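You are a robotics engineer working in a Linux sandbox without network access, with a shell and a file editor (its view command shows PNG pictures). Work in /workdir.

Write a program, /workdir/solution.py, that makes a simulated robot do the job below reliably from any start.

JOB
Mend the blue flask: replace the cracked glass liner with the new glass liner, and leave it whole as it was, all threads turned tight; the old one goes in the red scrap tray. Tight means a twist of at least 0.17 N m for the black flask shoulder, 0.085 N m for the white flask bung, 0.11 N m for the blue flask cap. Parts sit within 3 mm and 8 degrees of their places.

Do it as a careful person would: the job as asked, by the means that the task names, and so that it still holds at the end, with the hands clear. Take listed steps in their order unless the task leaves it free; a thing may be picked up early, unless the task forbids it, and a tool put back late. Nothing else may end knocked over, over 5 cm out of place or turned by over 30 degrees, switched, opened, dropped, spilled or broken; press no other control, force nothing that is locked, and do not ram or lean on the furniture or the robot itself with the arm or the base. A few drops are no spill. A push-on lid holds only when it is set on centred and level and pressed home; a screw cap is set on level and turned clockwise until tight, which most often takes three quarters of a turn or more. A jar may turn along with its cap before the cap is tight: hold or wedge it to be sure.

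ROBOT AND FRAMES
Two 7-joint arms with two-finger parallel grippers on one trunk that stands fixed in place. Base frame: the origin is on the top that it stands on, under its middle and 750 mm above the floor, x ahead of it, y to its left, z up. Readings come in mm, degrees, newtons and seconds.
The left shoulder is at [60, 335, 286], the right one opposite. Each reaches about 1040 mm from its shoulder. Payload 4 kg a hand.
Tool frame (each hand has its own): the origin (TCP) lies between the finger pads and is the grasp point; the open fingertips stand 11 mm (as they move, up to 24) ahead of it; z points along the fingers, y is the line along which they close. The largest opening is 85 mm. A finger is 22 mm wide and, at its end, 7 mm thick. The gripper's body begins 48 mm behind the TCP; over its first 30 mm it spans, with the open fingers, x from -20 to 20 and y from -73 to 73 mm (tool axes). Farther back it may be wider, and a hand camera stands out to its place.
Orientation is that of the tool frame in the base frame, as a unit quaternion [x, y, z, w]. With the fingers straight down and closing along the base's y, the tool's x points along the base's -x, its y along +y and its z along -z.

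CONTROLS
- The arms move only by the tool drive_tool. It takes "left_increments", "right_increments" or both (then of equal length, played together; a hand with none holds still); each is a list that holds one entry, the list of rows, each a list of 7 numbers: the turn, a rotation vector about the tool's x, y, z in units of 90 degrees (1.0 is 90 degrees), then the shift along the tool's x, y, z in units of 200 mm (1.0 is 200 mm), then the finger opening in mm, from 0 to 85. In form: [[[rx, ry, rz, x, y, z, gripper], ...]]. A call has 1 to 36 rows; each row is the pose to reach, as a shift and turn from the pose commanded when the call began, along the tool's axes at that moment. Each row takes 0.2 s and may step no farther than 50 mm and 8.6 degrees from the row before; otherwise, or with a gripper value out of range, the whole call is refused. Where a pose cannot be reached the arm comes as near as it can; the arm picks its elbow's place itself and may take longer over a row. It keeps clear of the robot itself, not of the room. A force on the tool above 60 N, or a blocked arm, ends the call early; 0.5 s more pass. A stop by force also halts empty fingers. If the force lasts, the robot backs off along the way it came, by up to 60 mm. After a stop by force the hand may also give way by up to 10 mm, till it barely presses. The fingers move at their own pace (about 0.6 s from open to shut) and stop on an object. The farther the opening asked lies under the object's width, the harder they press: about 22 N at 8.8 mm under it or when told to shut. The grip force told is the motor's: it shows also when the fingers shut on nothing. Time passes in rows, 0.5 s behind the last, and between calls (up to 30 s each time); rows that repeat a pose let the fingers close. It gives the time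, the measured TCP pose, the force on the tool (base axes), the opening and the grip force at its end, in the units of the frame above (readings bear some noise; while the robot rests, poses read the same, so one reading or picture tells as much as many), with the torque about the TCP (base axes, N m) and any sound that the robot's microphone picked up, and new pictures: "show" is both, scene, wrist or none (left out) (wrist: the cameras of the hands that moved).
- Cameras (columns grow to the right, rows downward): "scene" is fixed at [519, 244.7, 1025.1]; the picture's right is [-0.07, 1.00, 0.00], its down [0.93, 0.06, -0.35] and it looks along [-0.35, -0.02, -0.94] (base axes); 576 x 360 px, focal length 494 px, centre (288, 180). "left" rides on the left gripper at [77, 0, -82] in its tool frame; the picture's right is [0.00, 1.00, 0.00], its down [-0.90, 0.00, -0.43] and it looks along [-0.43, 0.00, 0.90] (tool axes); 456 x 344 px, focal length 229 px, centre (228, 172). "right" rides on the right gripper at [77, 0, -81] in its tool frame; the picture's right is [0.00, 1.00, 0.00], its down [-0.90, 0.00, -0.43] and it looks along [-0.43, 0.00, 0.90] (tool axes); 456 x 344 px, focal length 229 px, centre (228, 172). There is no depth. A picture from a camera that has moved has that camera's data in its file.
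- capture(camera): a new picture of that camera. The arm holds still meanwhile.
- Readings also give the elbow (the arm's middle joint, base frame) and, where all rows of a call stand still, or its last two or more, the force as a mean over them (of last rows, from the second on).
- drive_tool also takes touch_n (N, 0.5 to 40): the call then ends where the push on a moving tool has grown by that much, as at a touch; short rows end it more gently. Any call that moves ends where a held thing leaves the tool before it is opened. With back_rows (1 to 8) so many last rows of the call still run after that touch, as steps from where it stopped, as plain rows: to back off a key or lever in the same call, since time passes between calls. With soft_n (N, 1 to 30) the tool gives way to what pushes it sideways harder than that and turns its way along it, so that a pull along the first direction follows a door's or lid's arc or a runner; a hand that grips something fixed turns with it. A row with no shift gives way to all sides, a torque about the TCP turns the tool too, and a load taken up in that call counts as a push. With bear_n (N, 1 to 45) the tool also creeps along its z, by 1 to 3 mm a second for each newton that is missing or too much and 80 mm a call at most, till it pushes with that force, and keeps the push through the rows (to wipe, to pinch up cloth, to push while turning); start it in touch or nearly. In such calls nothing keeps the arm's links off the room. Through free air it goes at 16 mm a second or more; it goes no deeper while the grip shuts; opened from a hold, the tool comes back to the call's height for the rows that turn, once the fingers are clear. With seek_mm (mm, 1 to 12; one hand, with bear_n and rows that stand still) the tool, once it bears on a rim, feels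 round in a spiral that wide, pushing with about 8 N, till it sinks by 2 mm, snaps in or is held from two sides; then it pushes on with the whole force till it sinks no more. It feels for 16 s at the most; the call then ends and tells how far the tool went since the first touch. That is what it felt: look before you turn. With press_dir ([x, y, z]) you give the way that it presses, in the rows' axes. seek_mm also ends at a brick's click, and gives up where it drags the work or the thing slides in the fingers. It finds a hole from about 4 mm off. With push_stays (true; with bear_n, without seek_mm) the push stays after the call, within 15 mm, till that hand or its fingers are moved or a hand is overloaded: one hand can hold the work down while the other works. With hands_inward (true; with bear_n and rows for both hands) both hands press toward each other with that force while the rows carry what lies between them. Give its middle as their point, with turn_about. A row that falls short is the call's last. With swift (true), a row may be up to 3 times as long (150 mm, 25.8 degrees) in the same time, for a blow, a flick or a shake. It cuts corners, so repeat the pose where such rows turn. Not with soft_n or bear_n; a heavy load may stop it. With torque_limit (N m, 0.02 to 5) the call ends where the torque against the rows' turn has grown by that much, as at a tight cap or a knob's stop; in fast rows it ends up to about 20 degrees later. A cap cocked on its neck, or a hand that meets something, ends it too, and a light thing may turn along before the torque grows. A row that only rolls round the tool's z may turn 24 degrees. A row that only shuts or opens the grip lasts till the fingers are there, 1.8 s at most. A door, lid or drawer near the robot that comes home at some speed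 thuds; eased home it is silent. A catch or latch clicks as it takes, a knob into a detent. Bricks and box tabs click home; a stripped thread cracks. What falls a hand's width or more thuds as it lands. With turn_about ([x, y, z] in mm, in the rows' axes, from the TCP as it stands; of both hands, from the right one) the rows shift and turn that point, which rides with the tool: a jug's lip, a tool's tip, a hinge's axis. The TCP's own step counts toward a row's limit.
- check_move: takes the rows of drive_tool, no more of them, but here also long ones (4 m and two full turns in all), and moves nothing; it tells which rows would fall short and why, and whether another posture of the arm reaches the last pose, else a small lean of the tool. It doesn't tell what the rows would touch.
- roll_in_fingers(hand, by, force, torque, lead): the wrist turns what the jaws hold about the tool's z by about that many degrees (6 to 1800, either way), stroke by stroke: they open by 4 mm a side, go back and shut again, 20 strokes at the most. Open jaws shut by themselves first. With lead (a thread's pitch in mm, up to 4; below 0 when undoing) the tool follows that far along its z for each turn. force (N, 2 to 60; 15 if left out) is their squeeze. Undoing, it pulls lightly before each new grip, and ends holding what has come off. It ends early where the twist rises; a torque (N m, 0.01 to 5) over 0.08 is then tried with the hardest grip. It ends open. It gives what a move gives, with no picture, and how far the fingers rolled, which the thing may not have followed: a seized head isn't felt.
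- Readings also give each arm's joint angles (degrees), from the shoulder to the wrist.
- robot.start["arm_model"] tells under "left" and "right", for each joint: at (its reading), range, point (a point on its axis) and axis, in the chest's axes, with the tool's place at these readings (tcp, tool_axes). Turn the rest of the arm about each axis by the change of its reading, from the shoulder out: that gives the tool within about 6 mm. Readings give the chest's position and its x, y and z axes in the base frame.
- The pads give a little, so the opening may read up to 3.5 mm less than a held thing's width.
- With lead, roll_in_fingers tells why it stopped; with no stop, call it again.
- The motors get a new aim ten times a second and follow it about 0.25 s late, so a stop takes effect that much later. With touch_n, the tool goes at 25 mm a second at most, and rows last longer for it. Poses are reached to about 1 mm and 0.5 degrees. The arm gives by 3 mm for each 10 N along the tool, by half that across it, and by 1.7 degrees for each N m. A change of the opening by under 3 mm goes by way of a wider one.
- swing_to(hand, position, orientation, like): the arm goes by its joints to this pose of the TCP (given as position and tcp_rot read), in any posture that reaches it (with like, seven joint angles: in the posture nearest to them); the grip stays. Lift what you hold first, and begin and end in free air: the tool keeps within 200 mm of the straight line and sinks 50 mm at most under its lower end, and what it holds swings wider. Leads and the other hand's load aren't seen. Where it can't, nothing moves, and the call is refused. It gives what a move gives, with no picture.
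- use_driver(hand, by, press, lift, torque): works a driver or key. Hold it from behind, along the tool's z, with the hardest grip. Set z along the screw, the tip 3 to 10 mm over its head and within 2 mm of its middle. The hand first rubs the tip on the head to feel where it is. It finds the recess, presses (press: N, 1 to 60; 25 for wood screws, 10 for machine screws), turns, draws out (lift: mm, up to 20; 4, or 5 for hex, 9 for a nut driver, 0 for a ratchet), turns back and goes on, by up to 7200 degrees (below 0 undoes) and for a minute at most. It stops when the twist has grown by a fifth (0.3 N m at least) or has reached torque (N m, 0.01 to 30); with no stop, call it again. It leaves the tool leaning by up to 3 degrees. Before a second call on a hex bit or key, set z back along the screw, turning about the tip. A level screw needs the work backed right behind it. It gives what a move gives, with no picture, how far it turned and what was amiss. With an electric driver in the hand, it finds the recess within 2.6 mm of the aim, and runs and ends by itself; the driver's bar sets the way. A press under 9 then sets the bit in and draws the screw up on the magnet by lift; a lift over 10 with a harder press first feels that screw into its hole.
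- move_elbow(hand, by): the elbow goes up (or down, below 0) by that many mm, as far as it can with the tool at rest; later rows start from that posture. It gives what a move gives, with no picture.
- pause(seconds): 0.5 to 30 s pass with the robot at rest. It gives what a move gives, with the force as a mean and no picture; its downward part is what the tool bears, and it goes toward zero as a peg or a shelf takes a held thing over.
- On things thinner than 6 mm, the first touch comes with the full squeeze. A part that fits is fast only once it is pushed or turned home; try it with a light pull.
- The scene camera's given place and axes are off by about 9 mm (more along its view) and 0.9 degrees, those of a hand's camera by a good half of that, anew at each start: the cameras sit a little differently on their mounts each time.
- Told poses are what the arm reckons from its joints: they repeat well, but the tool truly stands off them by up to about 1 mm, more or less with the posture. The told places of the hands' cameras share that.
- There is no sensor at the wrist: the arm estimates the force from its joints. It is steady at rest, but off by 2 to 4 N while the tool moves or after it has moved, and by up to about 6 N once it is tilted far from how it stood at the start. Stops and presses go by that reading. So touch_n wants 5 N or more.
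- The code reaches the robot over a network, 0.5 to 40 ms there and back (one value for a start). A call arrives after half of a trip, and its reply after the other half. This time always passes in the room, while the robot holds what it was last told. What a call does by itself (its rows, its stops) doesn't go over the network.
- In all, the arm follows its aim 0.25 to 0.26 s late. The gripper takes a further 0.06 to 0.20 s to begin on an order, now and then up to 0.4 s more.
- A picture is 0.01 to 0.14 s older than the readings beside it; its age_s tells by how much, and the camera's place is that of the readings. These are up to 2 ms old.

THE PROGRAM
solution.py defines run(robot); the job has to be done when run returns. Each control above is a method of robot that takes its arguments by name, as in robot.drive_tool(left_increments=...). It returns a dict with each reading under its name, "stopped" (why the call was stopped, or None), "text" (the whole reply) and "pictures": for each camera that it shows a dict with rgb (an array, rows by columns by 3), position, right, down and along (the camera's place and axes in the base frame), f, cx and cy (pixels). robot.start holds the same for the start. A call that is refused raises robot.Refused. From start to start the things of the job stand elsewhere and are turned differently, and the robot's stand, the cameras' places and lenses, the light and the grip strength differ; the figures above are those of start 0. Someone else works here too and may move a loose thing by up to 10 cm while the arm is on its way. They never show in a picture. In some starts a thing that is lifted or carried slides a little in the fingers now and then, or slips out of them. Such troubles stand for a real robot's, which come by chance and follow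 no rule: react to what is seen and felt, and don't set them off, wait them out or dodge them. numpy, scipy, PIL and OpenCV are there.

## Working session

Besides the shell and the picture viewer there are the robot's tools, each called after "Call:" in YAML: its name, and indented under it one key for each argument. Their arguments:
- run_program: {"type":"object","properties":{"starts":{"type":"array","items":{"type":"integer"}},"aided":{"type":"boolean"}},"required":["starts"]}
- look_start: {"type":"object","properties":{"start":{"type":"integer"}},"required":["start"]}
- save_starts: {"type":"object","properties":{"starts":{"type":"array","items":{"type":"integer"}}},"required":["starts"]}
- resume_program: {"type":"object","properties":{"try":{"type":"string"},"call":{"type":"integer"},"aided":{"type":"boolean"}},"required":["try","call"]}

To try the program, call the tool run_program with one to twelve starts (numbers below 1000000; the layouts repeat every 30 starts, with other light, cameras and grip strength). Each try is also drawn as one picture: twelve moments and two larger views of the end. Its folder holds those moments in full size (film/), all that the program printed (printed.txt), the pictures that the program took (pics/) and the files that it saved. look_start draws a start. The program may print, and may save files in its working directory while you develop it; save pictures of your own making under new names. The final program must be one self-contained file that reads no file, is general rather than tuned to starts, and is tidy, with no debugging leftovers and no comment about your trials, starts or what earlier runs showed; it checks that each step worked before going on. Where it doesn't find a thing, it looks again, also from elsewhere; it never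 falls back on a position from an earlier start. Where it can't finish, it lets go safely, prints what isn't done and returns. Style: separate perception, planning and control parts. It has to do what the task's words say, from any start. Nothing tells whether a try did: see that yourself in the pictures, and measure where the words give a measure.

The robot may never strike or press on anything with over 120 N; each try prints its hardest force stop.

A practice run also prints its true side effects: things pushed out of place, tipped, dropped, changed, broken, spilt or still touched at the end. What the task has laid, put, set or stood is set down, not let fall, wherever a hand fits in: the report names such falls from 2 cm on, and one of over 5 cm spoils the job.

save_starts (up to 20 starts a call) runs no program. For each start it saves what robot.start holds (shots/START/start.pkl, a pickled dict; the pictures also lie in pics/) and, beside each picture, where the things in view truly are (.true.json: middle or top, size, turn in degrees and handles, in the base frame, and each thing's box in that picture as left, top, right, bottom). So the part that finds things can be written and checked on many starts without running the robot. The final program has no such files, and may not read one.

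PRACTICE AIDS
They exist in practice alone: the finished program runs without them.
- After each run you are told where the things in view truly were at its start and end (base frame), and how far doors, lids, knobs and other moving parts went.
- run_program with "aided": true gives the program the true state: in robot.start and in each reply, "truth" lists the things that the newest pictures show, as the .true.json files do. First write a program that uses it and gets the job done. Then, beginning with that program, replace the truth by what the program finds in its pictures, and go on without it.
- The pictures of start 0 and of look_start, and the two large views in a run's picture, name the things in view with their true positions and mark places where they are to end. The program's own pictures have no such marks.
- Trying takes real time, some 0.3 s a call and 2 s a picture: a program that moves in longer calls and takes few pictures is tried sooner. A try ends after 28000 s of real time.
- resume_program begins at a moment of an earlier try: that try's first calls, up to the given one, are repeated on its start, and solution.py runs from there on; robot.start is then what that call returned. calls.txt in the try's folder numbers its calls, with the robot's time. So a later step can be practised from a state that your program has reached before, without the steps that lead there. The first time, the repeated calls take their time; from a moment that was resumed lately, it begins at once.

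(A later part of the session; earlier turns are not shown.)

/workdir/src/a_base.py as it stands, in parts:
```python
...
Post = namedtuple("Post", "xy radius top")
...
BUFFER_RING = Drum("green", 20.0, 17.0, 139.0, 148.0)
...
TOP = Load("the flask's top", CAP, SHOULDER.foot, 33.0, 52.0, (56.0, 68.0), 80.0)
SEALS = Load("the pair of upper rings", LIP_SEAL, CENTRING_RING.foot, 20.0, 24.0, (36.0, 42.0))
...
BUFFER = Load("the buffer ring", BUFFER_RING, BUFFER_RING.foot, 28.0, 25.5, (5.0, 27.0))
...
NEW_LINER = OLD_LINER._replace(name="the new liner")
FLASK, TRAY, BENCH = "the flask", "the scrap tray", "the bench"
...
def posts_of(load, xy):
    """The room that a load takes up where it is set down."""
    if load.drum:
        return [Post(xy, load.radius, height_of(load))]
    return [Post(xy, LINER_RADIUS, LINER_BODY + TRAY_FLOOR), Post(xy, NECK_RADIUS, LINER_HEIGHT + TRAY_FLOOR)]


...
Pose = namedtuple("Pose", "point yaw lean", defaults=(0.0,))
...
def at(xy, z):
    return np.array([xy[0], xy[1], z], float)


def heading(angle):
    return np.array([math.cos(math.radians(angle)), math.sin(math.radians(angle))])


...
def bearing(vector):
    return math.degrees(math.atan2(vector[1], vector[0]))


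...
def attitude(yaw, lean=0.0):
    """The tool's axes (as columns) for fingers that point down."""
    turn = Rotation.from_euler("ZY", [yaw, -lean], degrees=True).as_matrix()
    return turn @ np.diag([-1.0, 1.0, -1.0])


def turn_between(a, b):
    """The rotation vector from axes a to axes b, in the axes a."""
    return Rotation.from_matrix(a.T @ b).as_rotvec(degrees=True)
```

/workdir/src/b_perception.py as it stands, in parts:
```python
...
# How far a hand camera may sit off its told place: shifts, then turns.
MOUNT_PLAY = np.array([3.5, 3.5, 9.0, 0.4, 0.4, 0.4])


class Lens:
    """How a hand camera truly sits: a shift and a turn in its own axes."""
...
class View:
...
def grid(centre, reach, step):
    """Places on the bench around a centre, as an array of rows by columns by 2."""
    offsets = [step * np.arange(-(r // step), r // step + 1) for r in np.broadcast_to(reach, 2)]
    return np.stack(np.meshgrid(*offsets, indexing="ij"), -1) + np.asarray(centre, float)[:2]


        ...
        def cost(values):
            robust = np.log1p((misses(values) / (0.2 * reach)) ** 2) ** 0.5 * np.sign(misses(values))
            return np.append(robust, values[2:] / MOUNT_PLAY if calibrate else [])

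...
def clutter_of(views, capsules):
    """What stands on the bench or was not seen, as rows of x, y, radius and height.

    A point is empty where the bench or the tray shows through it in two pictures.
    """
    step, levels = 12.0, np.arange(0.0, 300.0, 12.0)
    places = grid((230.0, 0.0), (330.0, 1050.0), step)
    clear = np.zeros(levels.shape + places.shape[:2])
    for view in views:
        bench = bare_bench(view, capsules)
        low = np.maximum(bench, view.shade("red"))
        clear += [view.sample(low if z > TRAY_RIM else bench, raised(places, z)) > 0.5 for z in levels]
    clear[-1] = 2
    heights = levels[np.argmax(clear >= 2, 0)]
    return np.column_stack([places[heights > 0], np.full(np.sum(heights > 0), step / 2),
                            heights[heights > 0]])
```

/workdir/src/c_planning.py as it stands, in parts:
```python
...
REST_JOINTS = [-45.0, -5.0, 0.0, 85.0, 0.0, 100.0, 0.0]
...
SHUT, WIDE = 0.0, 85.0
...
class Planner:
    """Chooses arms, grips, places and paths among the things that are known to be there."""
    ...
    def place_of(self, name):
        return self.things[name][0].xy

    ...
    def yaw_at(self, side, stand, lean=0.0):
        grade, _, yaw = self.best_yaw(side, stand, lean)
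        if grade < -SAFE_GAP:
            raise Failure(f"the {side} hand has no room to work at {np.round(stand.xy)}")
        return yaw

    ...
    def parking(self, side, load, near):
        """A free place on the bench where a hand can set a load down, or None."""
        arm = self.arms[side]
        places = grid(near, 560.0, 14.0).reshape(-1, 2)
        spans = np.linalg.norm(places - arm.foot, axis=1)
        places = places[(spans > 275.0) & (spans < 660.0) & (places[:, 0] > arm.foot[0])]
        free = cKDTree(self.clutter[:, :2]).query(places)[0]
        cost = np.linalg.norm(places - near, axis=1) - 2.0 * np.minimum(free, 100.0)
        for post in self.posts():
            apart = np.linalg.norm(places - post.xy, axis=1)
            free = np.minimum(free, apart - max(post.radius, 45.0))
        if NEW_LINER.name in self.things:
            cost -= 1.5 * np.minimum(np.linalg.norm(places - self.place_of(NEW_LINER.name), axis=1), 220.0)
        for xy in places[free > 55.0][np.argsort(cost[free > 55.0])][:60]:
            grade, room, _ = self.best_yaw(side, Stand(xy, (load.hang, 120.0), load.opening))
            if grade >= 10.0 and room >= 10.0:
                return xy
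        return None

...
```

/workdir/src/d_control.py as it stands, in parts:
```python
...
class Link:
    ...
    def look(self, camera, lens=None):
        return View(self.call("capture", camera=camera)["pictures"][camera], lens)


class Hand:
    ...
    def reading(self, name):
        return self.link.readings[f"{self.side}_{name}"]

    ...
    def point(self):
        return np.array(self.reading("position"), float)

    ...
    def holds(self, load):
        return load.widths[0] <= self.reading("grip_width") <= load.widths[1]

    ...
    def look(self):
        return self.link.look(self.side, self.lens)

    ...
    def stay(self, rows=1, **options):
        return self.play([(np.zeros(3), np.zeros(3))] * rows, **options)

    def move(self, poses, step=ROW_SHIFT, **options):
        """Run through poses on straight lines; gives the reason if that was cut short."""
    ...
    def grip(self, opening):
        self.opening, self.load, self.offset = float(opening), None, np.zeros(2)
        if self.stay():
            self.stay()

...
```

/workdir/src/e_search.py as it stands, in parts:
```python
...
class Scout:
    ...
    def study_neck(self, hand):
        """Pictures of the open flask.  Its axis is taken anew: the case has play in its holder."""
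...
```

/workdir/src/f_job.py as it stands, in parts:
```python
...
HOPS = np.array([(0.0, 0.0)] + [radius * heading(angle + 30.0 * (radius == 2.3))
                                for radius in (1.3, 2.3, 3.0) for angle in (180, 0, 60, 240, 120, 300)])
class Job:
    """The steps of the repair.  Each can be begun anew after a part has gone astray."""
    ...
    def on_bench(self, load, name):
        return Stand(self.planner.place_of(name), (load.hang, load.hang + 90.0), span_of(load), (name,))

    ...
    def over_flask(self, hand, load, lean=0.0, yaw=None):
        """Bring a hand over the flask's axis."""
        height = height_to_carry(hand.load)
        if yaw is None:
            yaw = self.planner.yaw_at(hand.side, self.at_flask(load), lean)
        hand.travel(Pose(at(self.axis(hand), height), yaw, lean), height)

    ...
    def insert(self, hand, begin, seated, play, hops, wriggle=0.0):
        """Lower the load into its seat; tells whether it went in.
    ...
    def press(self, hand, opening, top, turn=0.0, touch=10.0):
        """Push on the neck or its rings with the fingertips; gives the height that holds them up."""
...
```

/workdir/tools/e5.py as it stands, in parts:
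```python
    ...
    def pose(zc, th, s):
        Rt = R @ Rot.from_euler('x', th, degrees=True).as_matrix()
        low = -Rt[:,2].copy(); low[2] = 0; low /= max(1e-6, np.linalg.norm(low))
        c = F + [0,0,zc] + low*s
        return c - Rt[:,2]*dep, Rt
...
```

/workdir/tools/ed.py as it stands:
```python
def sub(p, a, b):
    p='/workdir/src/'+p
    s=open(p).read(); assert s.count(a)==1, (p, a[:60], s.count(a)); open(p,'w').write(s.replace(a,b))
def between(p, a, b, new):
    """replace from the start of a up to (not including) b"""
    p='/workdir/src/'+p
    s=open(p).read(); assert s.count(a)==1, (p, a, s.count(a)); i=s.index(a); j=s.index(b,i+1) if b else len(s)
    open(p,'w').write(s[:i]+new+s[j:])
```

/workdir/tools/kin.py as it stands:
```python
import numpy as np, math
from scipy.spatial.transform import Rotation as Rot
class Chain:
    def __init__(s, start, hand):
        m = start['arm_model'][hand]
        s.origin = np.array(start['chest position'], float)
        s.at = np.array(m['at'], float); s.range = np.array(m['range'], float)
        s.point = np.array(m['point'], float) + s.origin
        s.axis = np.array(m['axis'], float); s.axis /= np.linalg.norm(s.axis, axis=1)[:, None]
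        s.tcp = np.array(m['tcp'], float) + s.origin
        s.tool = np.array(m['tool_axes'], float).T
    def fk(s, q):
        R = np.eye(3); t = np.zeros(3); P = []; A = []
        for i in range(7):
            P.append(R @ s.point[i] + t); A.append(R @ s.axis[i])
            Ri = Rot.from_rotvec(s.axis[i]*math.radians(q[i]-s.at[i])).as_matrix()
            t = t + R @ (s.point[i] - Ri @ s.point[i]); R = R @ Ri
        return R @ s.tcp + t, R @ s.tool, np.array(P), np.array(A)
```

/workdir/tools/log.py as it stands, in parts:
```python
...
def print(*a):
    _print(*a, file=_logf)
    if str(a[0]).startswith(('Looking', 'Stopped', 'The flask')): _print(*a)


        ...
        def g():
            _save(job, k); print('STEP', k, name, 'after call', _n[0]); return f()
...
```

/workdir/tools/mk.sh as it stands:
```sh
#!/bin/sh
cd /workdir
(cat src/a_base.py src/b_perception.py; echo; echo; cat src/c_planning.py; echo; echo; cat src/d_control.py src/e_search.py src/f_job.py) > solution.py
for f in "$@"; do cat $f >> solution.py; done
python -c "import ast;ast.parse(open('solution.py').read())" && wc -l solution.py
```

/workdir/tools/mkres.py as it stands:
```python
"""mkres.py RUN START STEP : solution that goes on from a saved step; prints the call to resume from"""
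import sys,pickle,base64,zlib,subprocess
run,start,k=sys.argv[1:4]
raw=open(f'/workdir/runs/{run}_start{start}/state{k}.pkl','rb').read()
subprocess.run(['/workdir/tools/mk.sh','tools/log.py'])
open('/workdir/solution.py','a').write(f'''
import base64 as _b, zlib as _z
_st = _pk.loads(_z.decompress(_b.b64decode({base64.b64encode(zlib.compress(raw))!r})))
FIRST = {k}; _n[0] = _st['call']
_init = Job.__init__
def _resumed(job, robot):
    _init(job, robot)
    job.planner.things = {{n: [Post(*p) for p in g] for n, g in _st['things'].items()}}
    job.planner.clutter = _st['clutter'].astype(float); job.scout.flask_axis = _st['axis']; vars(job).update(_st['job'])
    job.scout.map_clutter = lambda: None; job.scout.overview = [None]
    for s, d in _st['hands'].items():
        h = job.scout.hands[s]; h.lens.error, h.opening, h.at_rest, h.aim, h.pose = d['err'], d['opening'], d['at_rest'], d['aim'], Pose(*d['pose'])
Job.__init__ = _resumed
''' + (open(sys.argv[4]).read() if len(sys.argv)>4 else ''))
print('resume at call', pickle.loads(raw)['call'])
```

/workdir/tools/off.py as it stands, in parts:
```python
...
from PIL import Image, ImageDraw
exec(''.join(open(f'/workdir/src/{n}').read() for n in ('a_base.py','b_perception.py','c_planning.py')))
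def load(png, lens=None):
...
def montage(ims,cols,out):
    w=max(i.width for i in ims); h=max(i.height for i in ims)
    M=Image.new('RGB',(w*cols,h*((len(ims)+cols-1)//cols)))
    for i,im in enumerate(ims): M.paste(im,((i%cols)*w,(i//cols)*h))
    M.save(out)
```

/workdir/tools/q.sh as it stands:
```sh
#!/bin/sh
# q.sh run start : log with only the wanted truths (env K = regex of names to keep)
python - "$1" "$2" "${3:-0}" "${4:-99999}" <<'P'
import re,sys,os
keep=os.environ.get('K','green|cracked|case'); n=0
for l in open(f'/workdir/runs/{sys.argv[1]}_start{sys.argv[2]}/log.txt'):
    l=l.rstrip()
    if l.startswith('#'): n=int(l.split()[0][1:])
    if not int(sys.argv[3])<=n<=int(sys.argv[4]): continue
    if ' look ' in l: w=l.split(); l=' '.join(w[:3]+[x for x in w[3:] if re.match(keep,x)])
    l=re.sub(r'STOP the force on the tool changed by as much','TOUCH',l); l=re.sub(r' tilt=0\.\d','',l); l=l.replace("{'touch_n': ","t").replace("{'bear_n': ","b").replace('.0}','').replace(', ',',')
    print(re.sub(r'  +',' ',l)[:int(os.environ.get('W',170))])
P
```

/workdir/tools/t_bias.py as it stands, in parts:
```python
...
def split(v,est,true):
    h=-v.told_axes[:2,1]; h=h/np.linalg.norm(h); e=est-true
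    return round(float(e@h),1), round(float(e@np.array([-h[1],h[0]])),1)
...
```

```bash
cd /workdir; cat > exp/x2.py <<'P'
def tr(hand, key):
    for t in hand.link.readings['truth']:
        if key in t['name']: return t
def st(hand, *keys):
    return ' '.join(f"{k}:{[int(v) for v in tr(hand,k)['centre']]}t{tr(hand,k)['tilt']}" if tr(hand,k) else k+':-' for k in keys).replace(', ', ',')
def to(hand, xy, z, step=5.0, **k):
    return hand.move([hand.pose._replace(point=at(xy, z))], step, **k)
def peel(job, hand, sign, err, dz, first):
    yaw, axis = hand.pose.yaw, job.axis(hand) + err
    def P(z, lean, shift):
        return Pose(at(axis - sign*shift*heading(yaw), z + dz) - 16.7*attitude(yaw, sign*lean)[:, 2], yaw, sign*lean)
    hand.grip(46.0); to(hand, axis, 205.0, 20.0); to(hand, axis, 159.5, touch_n=7.0); hand.grip(first)
    out = [hand.reading('grip_width')]
    path = [P(158, 0, 0), P(162, 7, 0), P(166, 10, 0.3), P(168.5, 19, 1.5), P(171, 20, 2.5), P(176, 20, 5), P(184, 20, 9)]
    s = hand.move(path[:2], 4.0)
    if first: hand.grip(SHUT)
    s = hand.move(path[2:], 2.0); out += [s and s[:70], hand.point[2], hand.reading('grip_width')]
    if s:
        hand.stay(); hand.move(path[-1:], 2.0); out += [hand.reading('grip_width')]
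    hand.look(); out.append(st(hand, 'green', 'cracked', 'case'))
    print('RESULT peel', sign, err, dz, first, out)
    if hand.reading('grip_width') > 30:
        hand.move(path[1:-1][::-1] + path[:1], 3.0); hand.grip(46.0)
    hand.move([Pose(at(axis, 215.0), yaw)])
    return hand.holds(BUFFER)
def _exp(job):
    hand = job.scout.hand(job.turner); job.scout.study_neck(hand); job.over_flask(hand, BUFFER)
    yaw, axis = hand.pose.yaw, job.axis(hand); park = job.planner.place_of(BUFFER.name)
    pyaw = job.planner.yaw_at(hand.side, job.on_bench(BUFFER, BUFFER.name))
    for sign, err, dz, first in ((-1,(0,0),0,0.0), (1,(0,0),0,0.0), (-1,(1.5,0),1.5,0.0), (-1,(0,1.5),-1.5,0.0), (-1,(0,-1.5),0,34.5), (1,(-1.5,0),-1.5,0.0)):
        if peel(job, hand, sign, np.array(err, float), dz, first):
            hand.move([Pose(at(park, 215.0), pyaw), Pose(at(park, 45.0), pyaw)]); s = to(hand, park, 18.0, 4.0, touch_n=7.0)
            z = hand.point[2]; hand.grip(56.0); to(hand, park, 50.0, 20.0); hand.grip(3.0); hand.look(); print('RESULT parked', z, st(hand, 'green'), park)
            ring = np.array(tr(hand,'green')['centre'][:2]) + (axis - (175.5, -0.7))
            to(hand, ring, 40.0, 20.0); to(hand, ring, 29.0, touch_n=7.0); hand.grip(15.5)
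            hand.move([Pose(at(ring, 215.0), pyaw), Pose(at(axis, 215.0), yaw)])
            job.insert(hand, 197.5, 189.8, 1.2, 0.7*HOPS[:7]); hand.grip(9.0); to(hand, axis, 215.0)
        hand.grip(56.0); hand.look(); g = tr(hand, 'green'); print('RESULT now', st(hand, 'green'))
        if g['centre'][2] > 150 and g['tilt'] < 20: job.press(hand, 36.5, BUFFER_RING.top); hand.look(); g = tr(hand, 'green')
        if abs(g['centre'][2] - 143) > 3: break
    raise SystemExit
Job.remove_buffer = _exp
P
python tools/mkres.py 060 58 3 exp/x2.py
```

```text
1835 solution.py
resume at call 106
```

Call:
resume_program:
  try: "060_start58"
  call: 106
  aided: true

```text
start 58: the program crashed; ended at 294 s after 20 calls; force stops 0; side effects: none; picture: runs/061_start58/film.png
truly, at the start (base frame, mm): new glass liner middle [227.0, -150.0, 75.0], turned 119.0 degrees; black flask shoulder middle [175.0, 0.0, 146.0], turned -90.0 degrees; blue flask cap middle [175.0, 0.0, 171.0], turned -90.0 degrees; scrap tray top [182.0, 181.0, 4.0], turned -95.0 degrees; flask leaflet middle [484.0, -61.0, 133.0], turned -99.0 degrees; blue flask case middle [175.0, 0.0, 69.0], turned -90.0 degrees; red scrap tray middle [182.0, 181.0, 18.0], turned -95.0 degrees
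truly, at the end (base frame, mm): new glass liner middle [227.0, -150.0, 75.0], turned 119.0 degrees; green buffer ring middle [155.0, -81.0, 5.0], turned -105.0 degrees; yellow centring ring middle [342.0, 168.0, 5.0], turned -38.0 degrees; orange lip seal middle [342.0, 168.0, 16.0], turned -38.0 degrees; black flask shoulder middle [314.0, 41.0, 26.0], turned -56.0 degrees; blue flask cap middle [314.0, 41.0, 51.0], turned -56.0 degrees; cracked glass liner middle [175.0, 0.0, 91.0], turned -76.0 degrees; scrap tray top [182.0, 181.0, 4.0], turned -95.0 degrees; blue flask case middle [175.0, 0.0, 69.0], turned -78.0 degrees; red scrap tray middle [182.0, 181.0, 18.0], turned -95.0 degrees; flask leaflet middle [484.0, -61.0, 133.0], turned -99.0 degrees; address label middle [205.0, 530.0, 75.0], turned -90.0 degrees; label feeder middle [246.0, 530.0, 38.0], turned -90.0 degrees
Traceback (most recent call last):
  File "solution.py", line 1783, in run
    job.carry_out(step)
    ~~~~~~~~~~~~~^^^^^^
  File "solution.py", line 1279, in carry_out
    return step()
  File "solution.py", line 1832, in g
    _save(job, k); print('STEP', k, name, 'after call', _n[0]); return f()
                                                                       ~^^
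  File "solution.py", line 1887, in _exp
    if g['centre'][2] > 150 and g['tilt'] < 20: job.press(hand, 36.5, BUFFER_RING.top); hand.look(); g = tr(hand, 'green')
       ~^^^^^^^^^^
TypeError: 'NoneType' object is not subscriptable
```

```bash
cd /workdir; K='green|crack' W=230 tools/q.sh 061 58 | tail -24
```

```text
STEP 3 take the buffer ring off after call 106
#107 [256.4] r n=1 p=[342.0,167.2,234.7] yaw=-70 F=[1.2,1.8,0.4] w=56.2
#108 [261.5] r n=23 p=[175.0,-1.0,235.5] yaw=21 F=[3.3,2.2,2.3] w=56.2
#109 look right green:[176,-1,143]y-77t0 cracked:[175,0,91]y-77t0
#110 [267.5] r n=27 p=[174.3,-0.8,234.7] yaw=-109 F=[0.2,-0.4,-1.8] w=56.2
#111 look right green:[176,-1,143]y-77t0 cracked:[175,0,91]y-77t0
#112 [273.4] r n=27 p=[174.8,-1.2,234.9] yaw=-239 F=[1.8,-0.2,2.5] w=56.2
#113 look right green:[176,-1,143]y-77t0 cracked:[175,0,91]y-77t0
DBG neck [175.32685624 -1.46725888]
#114 [279.6] r n=27 p=[175.1,-1.4,235.3] yaw=-109 F=[0.2,0.2,1.8] w=56.2
#115 [280.5] r n=1 p=[175.1,-1.4,235.2] yaw=-109 F=[0.9,0.8,2.2] w=46.0
#116 [281.4] r n=2 p=[174.4,-1.3,204.9] yaw=-109 F=[1.0,0.5,0.1] w=46.0
#117 [283.9] r n=10 t7 p=[174.9,-1.3,159.6] yaw=-109 F=[1.3,1.8,0.0] w=46.0
#118 [285.4] r n=1 p=[175.0,-1.2,160.5] yaw=-109 F=[1.8,0.1,1.1] w=40.6
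#119 [287.1] r n=6 p=[174.1,-3.8,179.0] yaw=-109 tilt=6.7 F=[2.2,1.8,0.6] w=40.6
#120 [289.6] r n=16 p=[172.1,-10.6,188.6] yaw=-109 tilt=19.8 F=[0.8,0.1,0.6] w=0.0 STOP the held thing left the tool; the comman heard: thud
#121 [290.3] r n=1 p=[172.1,-10.6,188.7] yaw=-109 tilt=19.9 F=[0.4,0.0,0.4] w=0.0
#122 [291.7] r n=7 p=[170.9,-12.6,193.6] yaw=-109 tilt=19.9 F=[-0.4,0.5,-1.0] w=0.0 STOP the held thing left the tool; the comman
#123 look right cracked:[175,0,91]y-76t0
RESULT peel -1 [0. 0.] 0 0.0 [40.6,'stopped in row 11 (right hand): the held thing left the tool; the comm',np.float64(188.6),0.0,0.0,'green:- cracked:[175,0,91]t0 case:[175,0,69]t0']
#124 [292.8] r n=3 p=[174.8,-2.2,214.9] yaw=-109 F=[1.3,1.1,0.9] w=0.0
#125 [294.1] r n=1 p=[174.4,-2.0,215.4] yaw=-109 F=[1.3,0.4,0.6] w=56.9
#126 look right cracked:[175,0,91]y-76t0
RESULT now green:-
```

```bash
cd /workdir; python - <<'P'
s=open('exp/x2.py').read()
a=s.index('def peel'); b=s.index('def _exp')
s=s[:a]+'''def peel(job, hand, tilt, over, err, dz):
    yaw, axis = hand.pose.yaw, job.axis(hand) + err
    def P(z, lean):
        return Pose(at(axis, z + dz - 16.7) - 16.7*attitude(yaw, lean)[:, 2], yaw, lean)
    hand.grip(46.0); to(hand, axis, 205.0, 20.0); to(hand, axis, 159.5, touch_n=7.0); hand.grip(34.5)
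    out = [hand.reading('grip_width')]
    hand.move([P(176, tilt)], 8.0)
    s = hand.move([P(191 + over, tilt), P(191, tilt), P(191, 0), P(191, 0)]); out += [s and s[:70], hand.point[2], hand.reading('grip_width')]
    hand.look(); out.append(st(hand, 'green', 'cracked'))
    hand.grip(SHUT); out += [hand.point[2], hand.reading('grip_width')]
    print('RESULT peel', tilt, over, err, dz, out)
    if hand.reading('grip_width') > 30:
        to(hand, axis, 185.0, 3.0, touch_n=7.0); hand.grip(46.0)
    hand.move([Pose(at(axis, 215.0), yaw)])
    return hand.holds(BUFFER)
'''+s[b:]
a=s.index('    for sign, err'); b=s.index('            hand.move([Pose(at(park, 215')
s=s[:a]+'''    for tilt, over, err, dz in ((-7.5,0,(0,0),0), (0,8,(0,0),0), (7.5,0,(0,0),0), (0,8,(1,1),0), (-7.5,0,(-1,1),0)):
        if peel(job, hand, tilt, over, np.array(err, float), dz):
'''+s[b:]
s=s.replace("job.scout.study_neck(hand); job.over","job.scout.flask_axis[hand.side] = np.array([175.3,-1.5]); job.over")
open('exp/x3.py','w').write(s)
P
python tools/mkres.py 060 58 3 exp/x3.py
```

```text
1835 solution.py
resume at call 106
```

Call:
resume_program:
  try: "060_start58"
  call: 106
  aided: true

```text
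start 58: the program ran to its end; ended at 297 s after 30 calls; force stops 1, the hardest at 61 N; side effects: none; picture: runs/062_start58/film.png
truly, at the start (base frame, mm): new glass liner middle [227.0, -150.0, 75.0], turned 119.0 degrees; black flask shoulder middle [175.0, 0.0, 146.0], turned -90.0 degrees; blue flask cap middle [175.0, 0.0, 171.0], turned -90.0 degrees; scrap tray top [182.0, 181.0, 4.0], turned -95.0 degrees; flask leaflet middle [484.0, -61.0, 133.0], turned -99.0 degrees; blue flask case middle [175.0, 0.0, 69.0], turned -90.0 degrees; red scrap tray middle [182.0, 181.0, 18.0], turned -95.0 degrees
truly, at the end (base frame, mm): new glass liner middle [227.0, -150.0, 75.0], turned 119.0 degrees; green buffer ring middle [375.0, 42.0, 5.0], turned 24.0 degrees; yellow centring ring middle [342.0, 168.0, 5.0], turned -38.0 degrees; orange lip seal middle [342.0, 168.0, 16.0], turned -38.0 degrees; black flask shoulder middle [312.0, 42.0, 26.0], turned -53.0 degrees; blue flask cap middle [312.0, 42.0, 51.0], turned -53.0 degrees; cracked glass liner middle [176.0, 0.0, 91.0], turned -77.0 degrees; scrap tray top [182.0, 181.0, 4.0], turned -95.0 degrees; blue flask case middle [176.0, 0.0, 69.0], turned -77.0 degrees; red scrap tray middle [182.0, 181.0, 18.0], turned -95.0 degrees; address label middle [205.0, 530.0, 75.0], turned -90.0 degrees; flask leaflet middle [554.0, -76.0, 133.0], turned -90.0 degrees; label feeder middle [246.0, 530.0, 38.0], turned -90.0 degrees
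```

```bash
cd /workdir; grep "RESULT\|DBG" runs/062_start58/log.txt | sed 's/np.float64//g'
```

```text
RESULT peel -7.5 0 [0. 0.] 0 [40.6, None, (190.5), 37.1, 'green:[176,-1,173]t6 cracked:[175,-1,95]t1', (191.8), 18.3]
RESULT parked 237.7 green:[375,42,5]t0 [650.91001642 -42.91981238]
DBG insert [0. 0.] 190.1 189.8
RESULT now green:[375,42,5]t0
```

```bash
cd /workdir; python - <<'P'
s=open('exp/x3.py').read()
s=s.replace("park = job.planner.place_of(BUFFER.name)","park = np.array([295.0,-65.0]); job.planner.things[BUFFER.name] = posts_of(BUFFER, park)")
s=s.replace("pyaw = job.planner.yaw_at(hand.side, job.on_bench(BUFFER, BUFFER.name))","pyaw = yaw")
s=s.replace("((-7.5,0,(0,0),0), (0,8,(0,0),0), (7.5,0,(0,0),0), (0,8,(1,1),0), (-7.5,0,(-1,1),0))","((7.5,0,(0,0),0), (0,8,(0,0),0), (-7.5,0,(1,1),1.5), (-7.5,0,(-1,1),-1.5), (7.5,0,(1,-1),0), (-7.5,5,(-1,-1),0))")
open('exp/x3.py','w').write(s)
P
python tools/mkres.py 060 58 3 exp/x3.py
```

```text
1835 solution.py
resume at call 106
```

Call:
resume_program:
  try: "060_start58"
  call: 106
  aided: true

```text
start 58: the program ran to its end; ended at 420 s after 135 calls; force stops 0; side effects: fl old is still touched; fl buffer is still touched; picture: runs/063_start58/film.png
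truly, at the start (base frame, mm): new glass liner middle [227.0, -150.0, 75.0], turned 119.0 degrees; black flask shoulder middle [175.0, 0.0, 146.0], turned -90.0 degrees; blue flask cap middle [175.0, 0.0, 171.0], turned -90.0 degrees; scrap tray top [182.0, 181.0, 4.0], turned -95.0 degrees; flask leaflet middle [484.0, -61.0, 133.0], turned -99.0 degrees; blue flask case middle [175.0, 0.0, 69.0], turned -90.0 degrees; red scrap tray middle [182.0, 181.0, 18.0], turned -95.0 degrees
truly, at the end (base frame, mm): new glass liner middle [227.0, -150.0, 75.0], turned 119.0 degrees; green buffer ring middle [174.0, -1.0, 192.0], turned -82.0 degrees; yellow centring ring middle [342.0, 168.0, 5.0], turned -38.0 degrees; orange lip seal middle [342.0, 168.0, 16.0], turned -38.0 degrees; black flask shoulder middle [314.0, 41.0, 26.0], turned -56.0 degrees; blue flask cap middle [314.0, 41.0, 51.0], turned -56.0 degrees; cracked glass liner middle [175.0, -1.0, 125.0], turned -81.0 degrees; scrap tray top [182.0, 181.0, 4.0], turned -95.0 degrees; blue flask case middle [175.0, 0.0, 69.0], turned -80.0 degrees; red scrap tray middle [182.0, 181.0, 18.0], turned -95.0 degrees; flask leaflet middle [484.0, -61.0, 133.0], turned -99.0 degrees; address label middle [205.0, 530.0, 75.0], turned -90.0 degrees; label feeder middle [246.0, 530.0, 38.0], turned -90.0 degrees
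```

```bash
cd /workdir; grep "RESULT\|DBG" runs/063_start58/log.txt | sed 's/np.float64//g'
```

```text
RESULT peel 7.5 0 [0. 0.] 0 [40.6, None, (191.1), 36.7, 'green:[175,0,174]t5 cracked:[175,1,96]t1', (191.5), 18.7]
RESULT parked 26.0 green:[296,-63,5]t0 [295. -65.]
DBG insert [0. 0.] 190.9 189.8
RESULT now green:[174,1,143]t0
RESULT peel 0 8 [0. 0.] 0 [40.2, None, (191.3), 36.7, 'green:[177,0,173]t0 cracked:[175,0,97]t1', (191.5), 36.3]
RESULT now green:[174,0,143]t0
RESULT peel -7.5 0 [1. 1.] 1.5 [40.2, None, (192.7), 36.3, 'green:[177,-1,174]t6 cracked:[176,-1,97]t1', (193.3), 17.9]
RESULT parked 27.9 green:[295,-65,5]t0 [295. -65.]
DBG insert [0. 0.] 190.1 189.8
RESULT now green:[177,0,143]t0
RESULT peel -7.5 0 [-1.  1.] -1.5 [39.4, 'stopped in row 4 (right hand): the held thing left the tool; the comma', (189.3), 34.7, 'green:[173,-3,170]t4 cracked:[175,-1,91]t0', (190.5), 17.9]
RESULT parked 24.6 green:[294,-67,5]t0 [295. -65.]
DBG insert [0. 0.] 190.0 189.8
RESULT now green:[174,0,143]t0
RESULT peel 7.5 0 [ 1. -1.] 0 [39.4, 'stopped in row 4 (right hand): the held thing left the tool; the comma', (191.2), 37.4, 'green:[177,-1,166]t15 cracked:[175,0,91]t0', (192.8), 5.5]
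RESULT parked 24.3 green:[316,-72,5]t0 [295. -65.]
DBG insert [0. 0.] 190.3 189.8
RESULT now green:[174,0,143]t0
RESULT peel -7.5 5 [-1. -1.] 0 [39.8, 'stopped in row 3 (right hand): the held thing left the tool; the comma', (193.3), 37.4, 'green:[175,-1,170]t4 cracked:[175,1,91]t0', (194.9), 0.0]
RESULT now green:[174,-1,161]t18
DBG press 36.5 157.2 148.0
```

```bash
cd /workdir; ls runs | sed 's/_start/ /' | awk '{a[$1]=a[$1]" "$2} END{for(k in a) print k":"a[k]}' | sort | awk 'NF>3'; PYTHONPATH=tools python - <<'P'
from ed import *
sub('b_perception.py','''MOUNT_PLAY = np.array([3.5, 3.5, 9.0, 0.4, 0.4, 0.4])
''','''MOUNT_PLAY = np.array([3.5, 3.5, 9.0, 0.4, 0.4, 0.4])
# The part of the bench that is mapped: its middle, how far it reaches, and the size of a cell.
MAPPED = (230.0, 0.0), (330.0, 1050.0), 12.0
''')
sub('b_perception.py','''    step, levels = 12.0, np.arange(0.0, 300.0, 12.0)
    places = grid((230.0, 0.0), (330.0, 1050.0), step)
''','''    places, step = grid(*MAPPED), MAPPED[2]
    levels = np.arange(0.0, 300.0, step)
''')
sub('b_perception.py','''    clear[-1] = 2
''','''    clear[:, [0, -1]] = clear[:, :, [0, -1]] = 0
    clear[-1] = 2
''')
sub('c_planning.py','''        places = grid(near, 560.0, 14.0).reshape(-1, 2)
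''','''        places = grid(*MAPPED).reshape(-1, 2)
''')
P
cat > tools/t_park.py <<'P'
import sys,time; sys.path.insert(0,'/workdir/tools')
from off import *
np.set_printoptions(suppress=True,linewidth=200)
ims=[]
for run in sorted(glob.glob(sys.argv[1])):
    s=int(run.split('start')[1]); st=pickle.load(open(run+'/state1.pkl','rb'))
    P=Planner(pickle.load(open(f'/workdir/shots/{s%30}/start.pkl','rb')))
    P.things={n:[Post(*p) for p in g] for n,g in st['things'].items() if n in (FLASK,TRAY,NEW_LINER.name)}
    P.clutter=C=st['clutter'].astype(float); side=st['job']['turner']; F=P.place_of(FLASK)
    out=[]
    for load in (TOP,SEALS,BUFFER):
        xy=P.parking(side,load,F); out.append(xy)
        if xy is not None: P.things[load.name]=posts_of(load,xy)
    print(s,side,F.round(),out)
    im=Image.new('RGB',(1300//2,700//2),(255,255,255)); d=ImageDraw.Draw(im)
    def Q(p): return ((p[1]-F[1]+650)/2,(p[0]+100)/2)
    for c in C:
        u,v=Q(c); g=int(220-c[3]*.75); d.rectangle((u-3,v-3,u+3,v+3),fill=(g,g,255 if c[3]<50 else g))
    for p,col in [(F,'blue'),(P.place_of(NEW_LINER.name),'green'),(P.place_of(TRAY),'red'),((60,330),'orange'),((60,-330),'orange'),((0,0),'orange')]+[(o,'magenta') for o in out]:
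        if p is not None: u,v=Q(p); d.ellipse((u-10,v-10,u+10,v+10),outline=col,width=3)
    d.text((3,3),f'{s} {side}',fill='yellow'); ims.append(im)
montage(ims,2,'/workdir/view/a.png')
P
python tools/t_park.py 'runs/060_*'
```

```text
030: 0 1 16 20
033: 0 22 8
034: 0 22 8
035: 0 22 8
048: 0 22 8
055: 0 13 8
059: 0 13 17 22 5 8
060: 30 31 33 38 39 42 43 48 50 58
30 right [174. 350.] [array([266., 252.]), array([134., 228.]), array([290., 144.])]
31 left [124.  51.] [array([194., -60.]), array([ 170., -168.]), None]
33 left [ 174. -200.] [array([  86., -108.]), array([ 290., -144.]), array([ 278., -276.])]
38 left [174. 649.] [array([290., 708.]), array([290., 588.]), array([242., 804.])]
39 right [175. -51.] [array([278.,  24.]), array([302., -96.]), array([314., 120.])]
42 left [175.  49.] [array([302.,  24.]), array([ 386., -168.]), array([ 62., -96.])]
43 right [174. -50.] [array([62., 84.]), array([ 326., -252.]), array([ 266., -144.])]
48 left [175. 650.] [array([290., 708.]), array([170., 780.]), array([266., 816.])]
50 left [ 175. -301.] [array([314., -48.]), None, None]
58 right [175.  -1.] [array([314.,  48.]), array([338., 156.]), array([290., -60.])]
```

View /workdir/view/a.png

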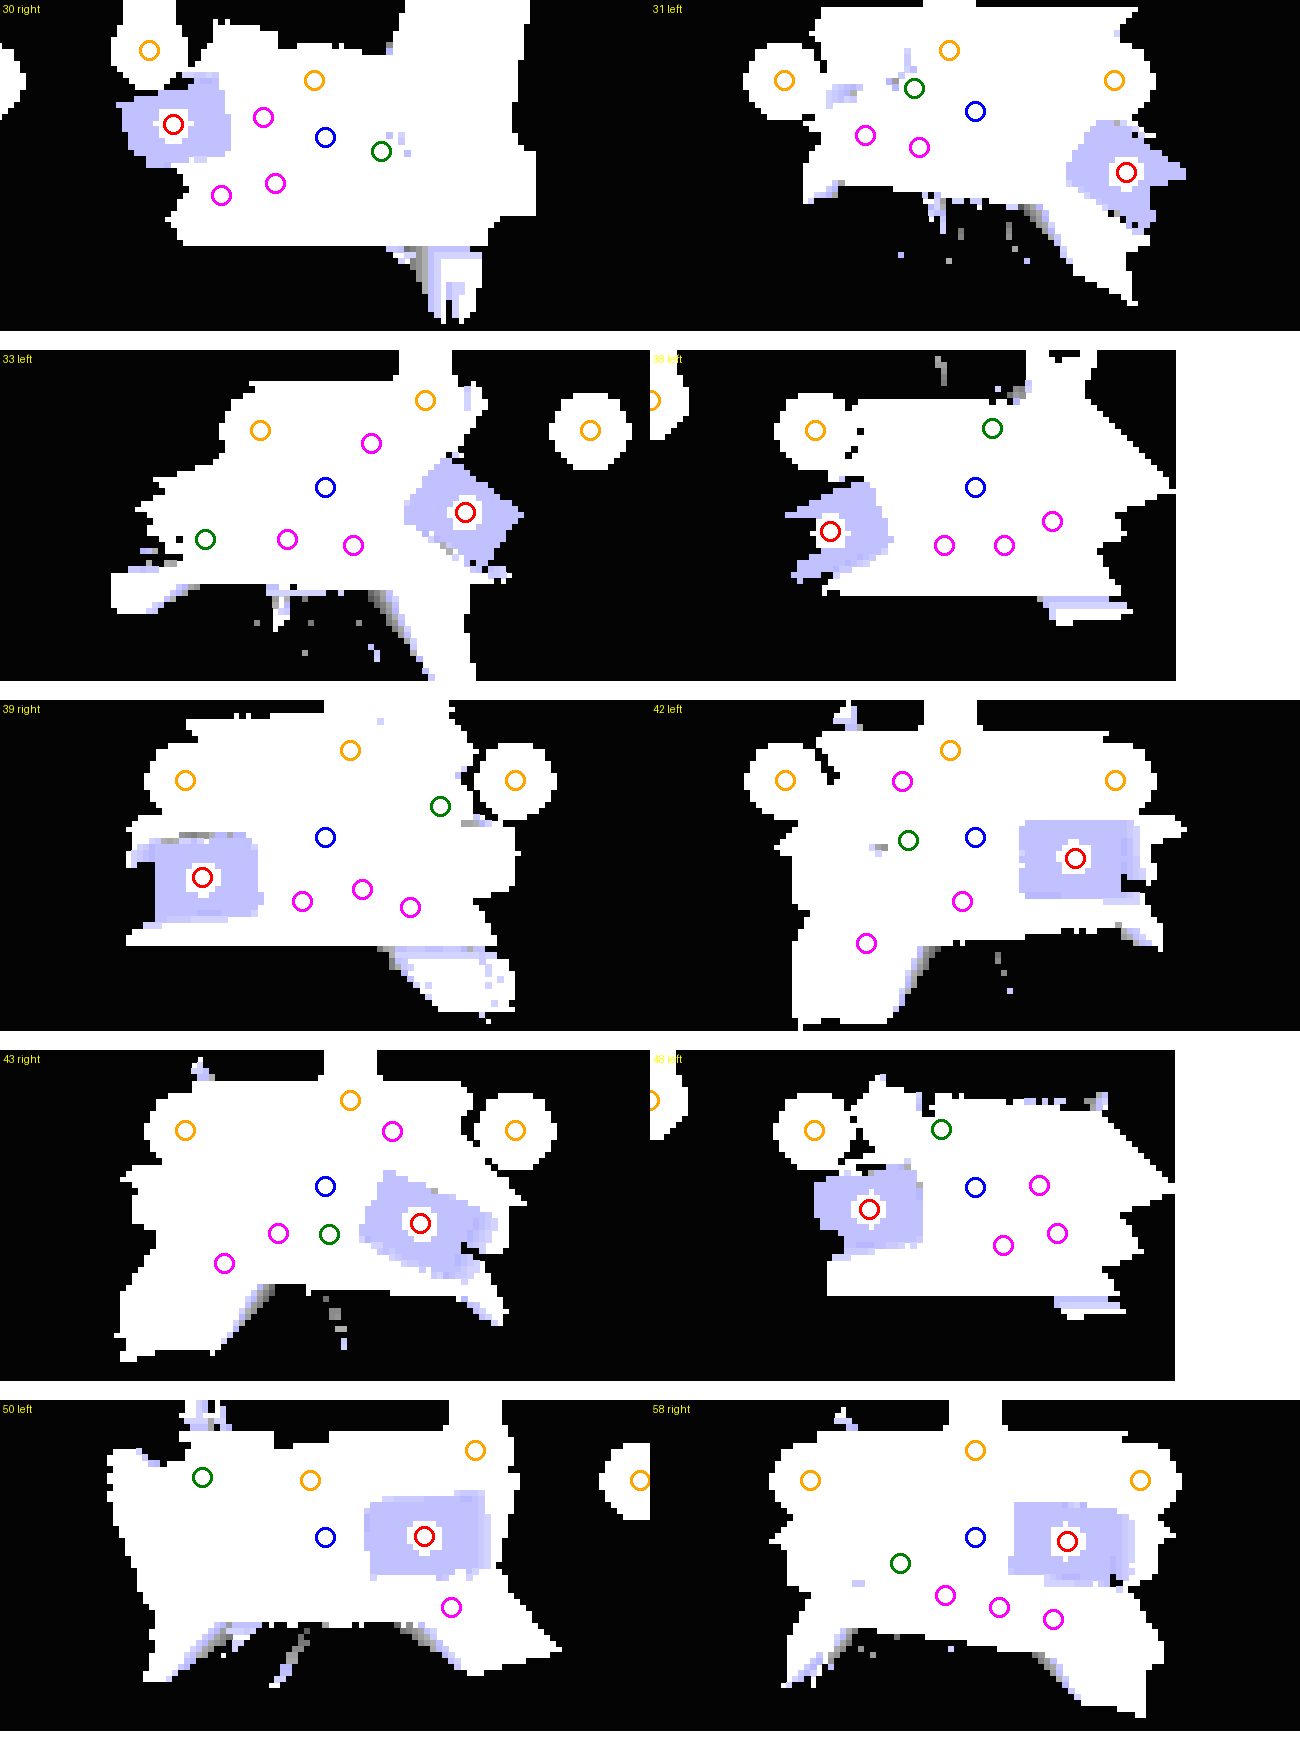

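```bash
cd /workdir; python - <<'P'
import sys; sys.path.insert(0,'tools')
from off import *
from kin import Chain
from scipy.optimize import least_squares
st=pickle.load(open('shots/0/start.pkl','rb')); P=Planner(st)
np.set_printoptions(suppress=True,precision=1)
for side in ('left','right'):
    c=Chain(st,side); arm=P.arms[side]
    p,R,Pt,A=c.fk(REST_JOINTS); print(side,'old',p,Pt[3],bearing(R[:,1])-90)
    for direction,radius,ex in ((60,265,-10),(65,260,-25),(70,250,-40)):
        d=direction*arm.outward; tgt=at(arm.foot+radius*heading(d),450); ax=attitude(d-180)
        def f(q):
            p,R,Pt,A=c.fk(q); return np.r_[p-tgt, 3*turn_between(R,ax), Pt[3][0]-ex]
        r=least_squares(f,[0,-12,60,85,0,100,0]); p,R,Pt,A=c.fk(r.x); print(side,direction,radius,r.x,r.cost.round(2),'elbow',Pt[3],'tcp',p)
P
grep -h "swing" runs/060_start*/log.txt | cut -c1-60,150-330 | head -20; grep -n "RESULT rest" runs/05[5-9]*/printed.txt | head -12 | cut -c1-200
```

```text
left old [253.9 521.9 450.1] [ 30.3 307.9 705.1] -135.0022748305086
left 60 265 [ -8.7 -10.1  40.8  87.    6.7 100.6  -9.7] 0.0 elbow [-10.  326.3 700.9] tcp [192.5 559.5 450. ]
left 65 260 [ -7.  -12.2  44.   87.6   8.6 101.1 -13. ] 0.0 elbow [-25.  326.7 698.1] tcp [169.9 565.6 450. ]
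left 70 250 [-10.  -14.4  43.   88.7  10.  101.7 -15.8] 0.0 elbow [-40.  319.6 694.6] tcp [145.5 564.9 450. ]
right old [ 253.9 -522.   450.2] [  30.3 -307.9  705. ] -225.0032639387895
right 60 265 [ -8.8 -10.1  40.7  87.    6.7 100.6  -9.7] 0.0 elbow [ -10.  -326.2  700.8] tcp [ 192.5 -559.5  450. ]
right 65 260 [ -7.1 -12.2  43.9  87.7   8.6 101.1 -13. ] 0.0 elbow [ -25.  -326.7  698. ] tcp [ 169.9 -565.6  450. ]
right 70 250 [-10.1 -14.4  42.9  88.7  10.  101.7 -15.8] 0.0 elbow [ -40.  -319.5  694.5] tcp [ 145.5 -564.9  450. ]
#2 [8.9] swingl n=0 {'position': [258.2, 527.8, 449.6], 'ori0]} p=[258.3, 528.1, 449.6] yaw=-135 tilt=0.3 F=[2.7, 0.1, -1.0] w=85.1  
#5 [20.4] swingr n=0 {'position': [257.2, -528.0, 450.5], 'o 0.0]} p=[256.8, -527.6, 450.5] yaw=-225 tilt=0.4 F=[-0.3, 0.9, 0.2] w=85.1  
#20 [66.6] swingl n=0 {'position': [257.4, 527.7, 449.7], 'o]} p=[257.6, 527.4, 449.7] yaw=-135 tilt=0.3 F=[0.2, -1.3, 1.1] w=85.1  
#4 [18.0] swingr n=0 {'position': [257.7, -528.0, 449.8], 'o, 0.0]} p=[257.6, -527.9, 450.2] yaw=-225 tilt=0.2 F=[-1.0, -0.8, 1.8] w=85.3  
#23 [74.1] swingl n=0 {'position': [257.7, 528.9, 450.1], 'o.0]} p=[257.7, 528.7, 450.1] yaw=-135 tilt=0.2 F=[-1.7, 0.1, 0.7] w=85.3  
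#40 [133.7] swingr n=0 {'position': [258.6, -527.8, 449.4], 0.0]} p=[258.8, -527.4, 449.0] yaw=-225 tilt=0.1 F=[-0.5, -0.4, 1.3] w=85.3  
#236 [552.4] swingl n=0 {'position': [258.9, 528.6, 450.2],  0.0]} p=[258.6, 528.5, 450.2] yaw=-135 tilt=0.3 F=[-1.2, -1.7, 1.3] w=56.1  stops so far: 2, the hardest at 61 N
#2 [9.8] swingr n=0 {'position': [257.9, -527.5, 450.1], 'or 0.0]} p=[258.3, -527.7, 450.3] yaw=-225 tilt=0.3 F=[1.1, -0.5, 1.2] w=85.1  
#5 [21.7] swingl n=0 {'position': [257.8, 527.9, 449.9], 'or0]} p=[258.2, 527.9, 450.3] yaw=-135 tilt=0.2 F=[0.5, -1.7, 0.1] w=85.1  
#21 [67.8] swingr n=0 {'position': [257.8, -527.9, 450.2], ' 0.0]} p=[258.0, -527.4, 450.2] yaw=-225 tilt=0.3 F=[0.8, -0.1, 0.9] w=85.1  
#158 [372.0] swingl n=0 {'position': [256.0, 527.9, 450.0],  0.0]} p=[255.9, 528.1, 449.5] yaw=-135 tilt=0.6 F=[-0.1, -1.3, 0.5] w=55.9  
#331 [710.9] swingl n=0 {'position': [255.1, 528.5, 447.7], ]} p=[254.9, 528.1, 447.3] yaw=-135 tilt=0.0 F=[-1.4, -1.0, -0.2] w=80.0  
#4 [17.3] swingr n=0 {'position': [257.3, -527.9, 449.7], 'o.0]} p=[257.3, -527.5, 449.5] yaw=-225 tilt=0.3 F=[0.4, -0.9, -0.1] w=85.3  
#330 [685.0] swingl n=0 {'position': [257.4, 527.2, 449.7], 0]} p=[257.2, 527.1, 450.0] yaw=-136 tilt=0.2 F=[0.7, 1.4, -1.2] w=79.9  
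#3 [12.4] swingr n=0 {'position': [257.6, -528.4, 449.8], 'o.0]} p=[257.4, -528.5, 449.7] yaw=-225 tilt=0.2 F=[-0.1, -1.6, 0.8] w=85.1  
#21 [67.1] swingr n=0 {'position': [257.8, -528.1, 450.2], ']} p=[258.1, -528.1, 450.3] yaw=-225 tilt=0.1 F=[0.6, 0.6, 1.6] w=85.1  
#124 [307.6] swingr n=0 {'position': [255.3, -526.7, 452.1],0, 0.0]} p=[254.9, -526.7, 451.7] yaw=-226 tilt=0.4 F=[0.0, 0.2, 1.2] w=56.3  
#139 [348.1] swingl n=0 {'position': [258.4, 527.8, 452.8],  0.0]} p=[258.2, 527.7, 452.9] yaw=-135 tilt=0.2 F=[1.1, 0.3, 0.4] w=56.3  
#260 [600.3] swingl n=0 {'position': [261.2, 528.2, 449.6], , 0.0]} p=[261.5, 527.6, 449.5] yaw=-135 tilt=0.4 F=[1.2, -0.5, -0.2] w=27.7  
#327 [725.7] swingr n=0 {'position': [257.2, -528.3, 450.1], 0.0]} p=[256.9, -528.2, 450.4] yaw=-225 tilt=0.2 F=[0.3, -0.8, 1.8] w=80.1  
runs/059_start0/printed.txt:31:RESULT rest left [-4.4, -6.1, 35.3, 85.0, 3.7, 100.1, -4.7] [19.0, 332.7, 704.9] [ 39. 309. 706.]
runs/059_start13/printed.txt:35:RESULT rest left [-72.9, -3.6, -25.0, 83.3, -1.3, 100.2, 2.7] [46.0, 304.0, 706.0] [ 39. 309. 705.]
runs/059_start13/printed.txt:37:RESULT rest left [-44.8, -4.0, 0.2, 84.1, 0.2, 100.1, 0.1] [35.0, 313.1, 706.0] [257.5 527.7 450.2]
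runs/059_start13/printed.txt:38:RESULT rest right [-144.0, 9.7, -110.6, 82.9, 9.1, 100.3, -10.3] [-1.0, -357.1, 701.9] [  39. -309.  705.]
runs/059_start13/printed.txt:40:RESULT rest right [-49.7, -3.8, -4.3, 83.9, -0.1, 100.1, 0.3] [38.0, -312.0, 706.1] [ 258.5 -527.8  450.1]
runs/059_start17/printed.txt:30:RESULT rest left [-15.3, -5.4, 26.4, 84.9, 2.3, 99.9, -2.7] [22.9, 325.9, 705.0] [ 39. 309. 705.]
runs/059_start22/printed.txt:34:RESULT rest left [-20.3, -5.0, 22.2, 84.8, 1.7, 99.9, -2.1] [25.9, 324.0, 704.9] [ 39. 309. 706.]
runs/059_start22/printed.txt:36:RESULT rest left [-42.7, -4.0, 2.4, 84.1, 0.0, 100.1, 0.3] [35.1, 313.9, 705.8] [258.1 527.8 450.6]
runs/059_start22/printed.txt:37:RESULT rest right [36.9, -16.3, 59.9, 85.8, 14.2, 101.9, -20.1] [-25.0, -404.0, 691.2] [  39. -309.  706.]
runs/059_start22/printed.txt:39:RESULT rest right [-41.4, -4.2, 3.3, 84.3, 0.4, 99.8, -0.2] [33.0, -314.2, 704.9] [ 258.  -527.9  450.3]
runs/059_start5/printed.txt:36:RESULT rest left [-18.5, -5.1, 23.6, 84.7, 2.0, 99.9, -2.5] [25.0, 324.9, 704.8] [ 39. 309. 706.]
runs/059_start5/printed.txt:38:RESULT rest left [-37.1, -4.4, 7.3, 84.4, 0.5, 99.9, -0.4] [32.0, 315.1, 705.1] [257.8 527.3 450.1]
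```

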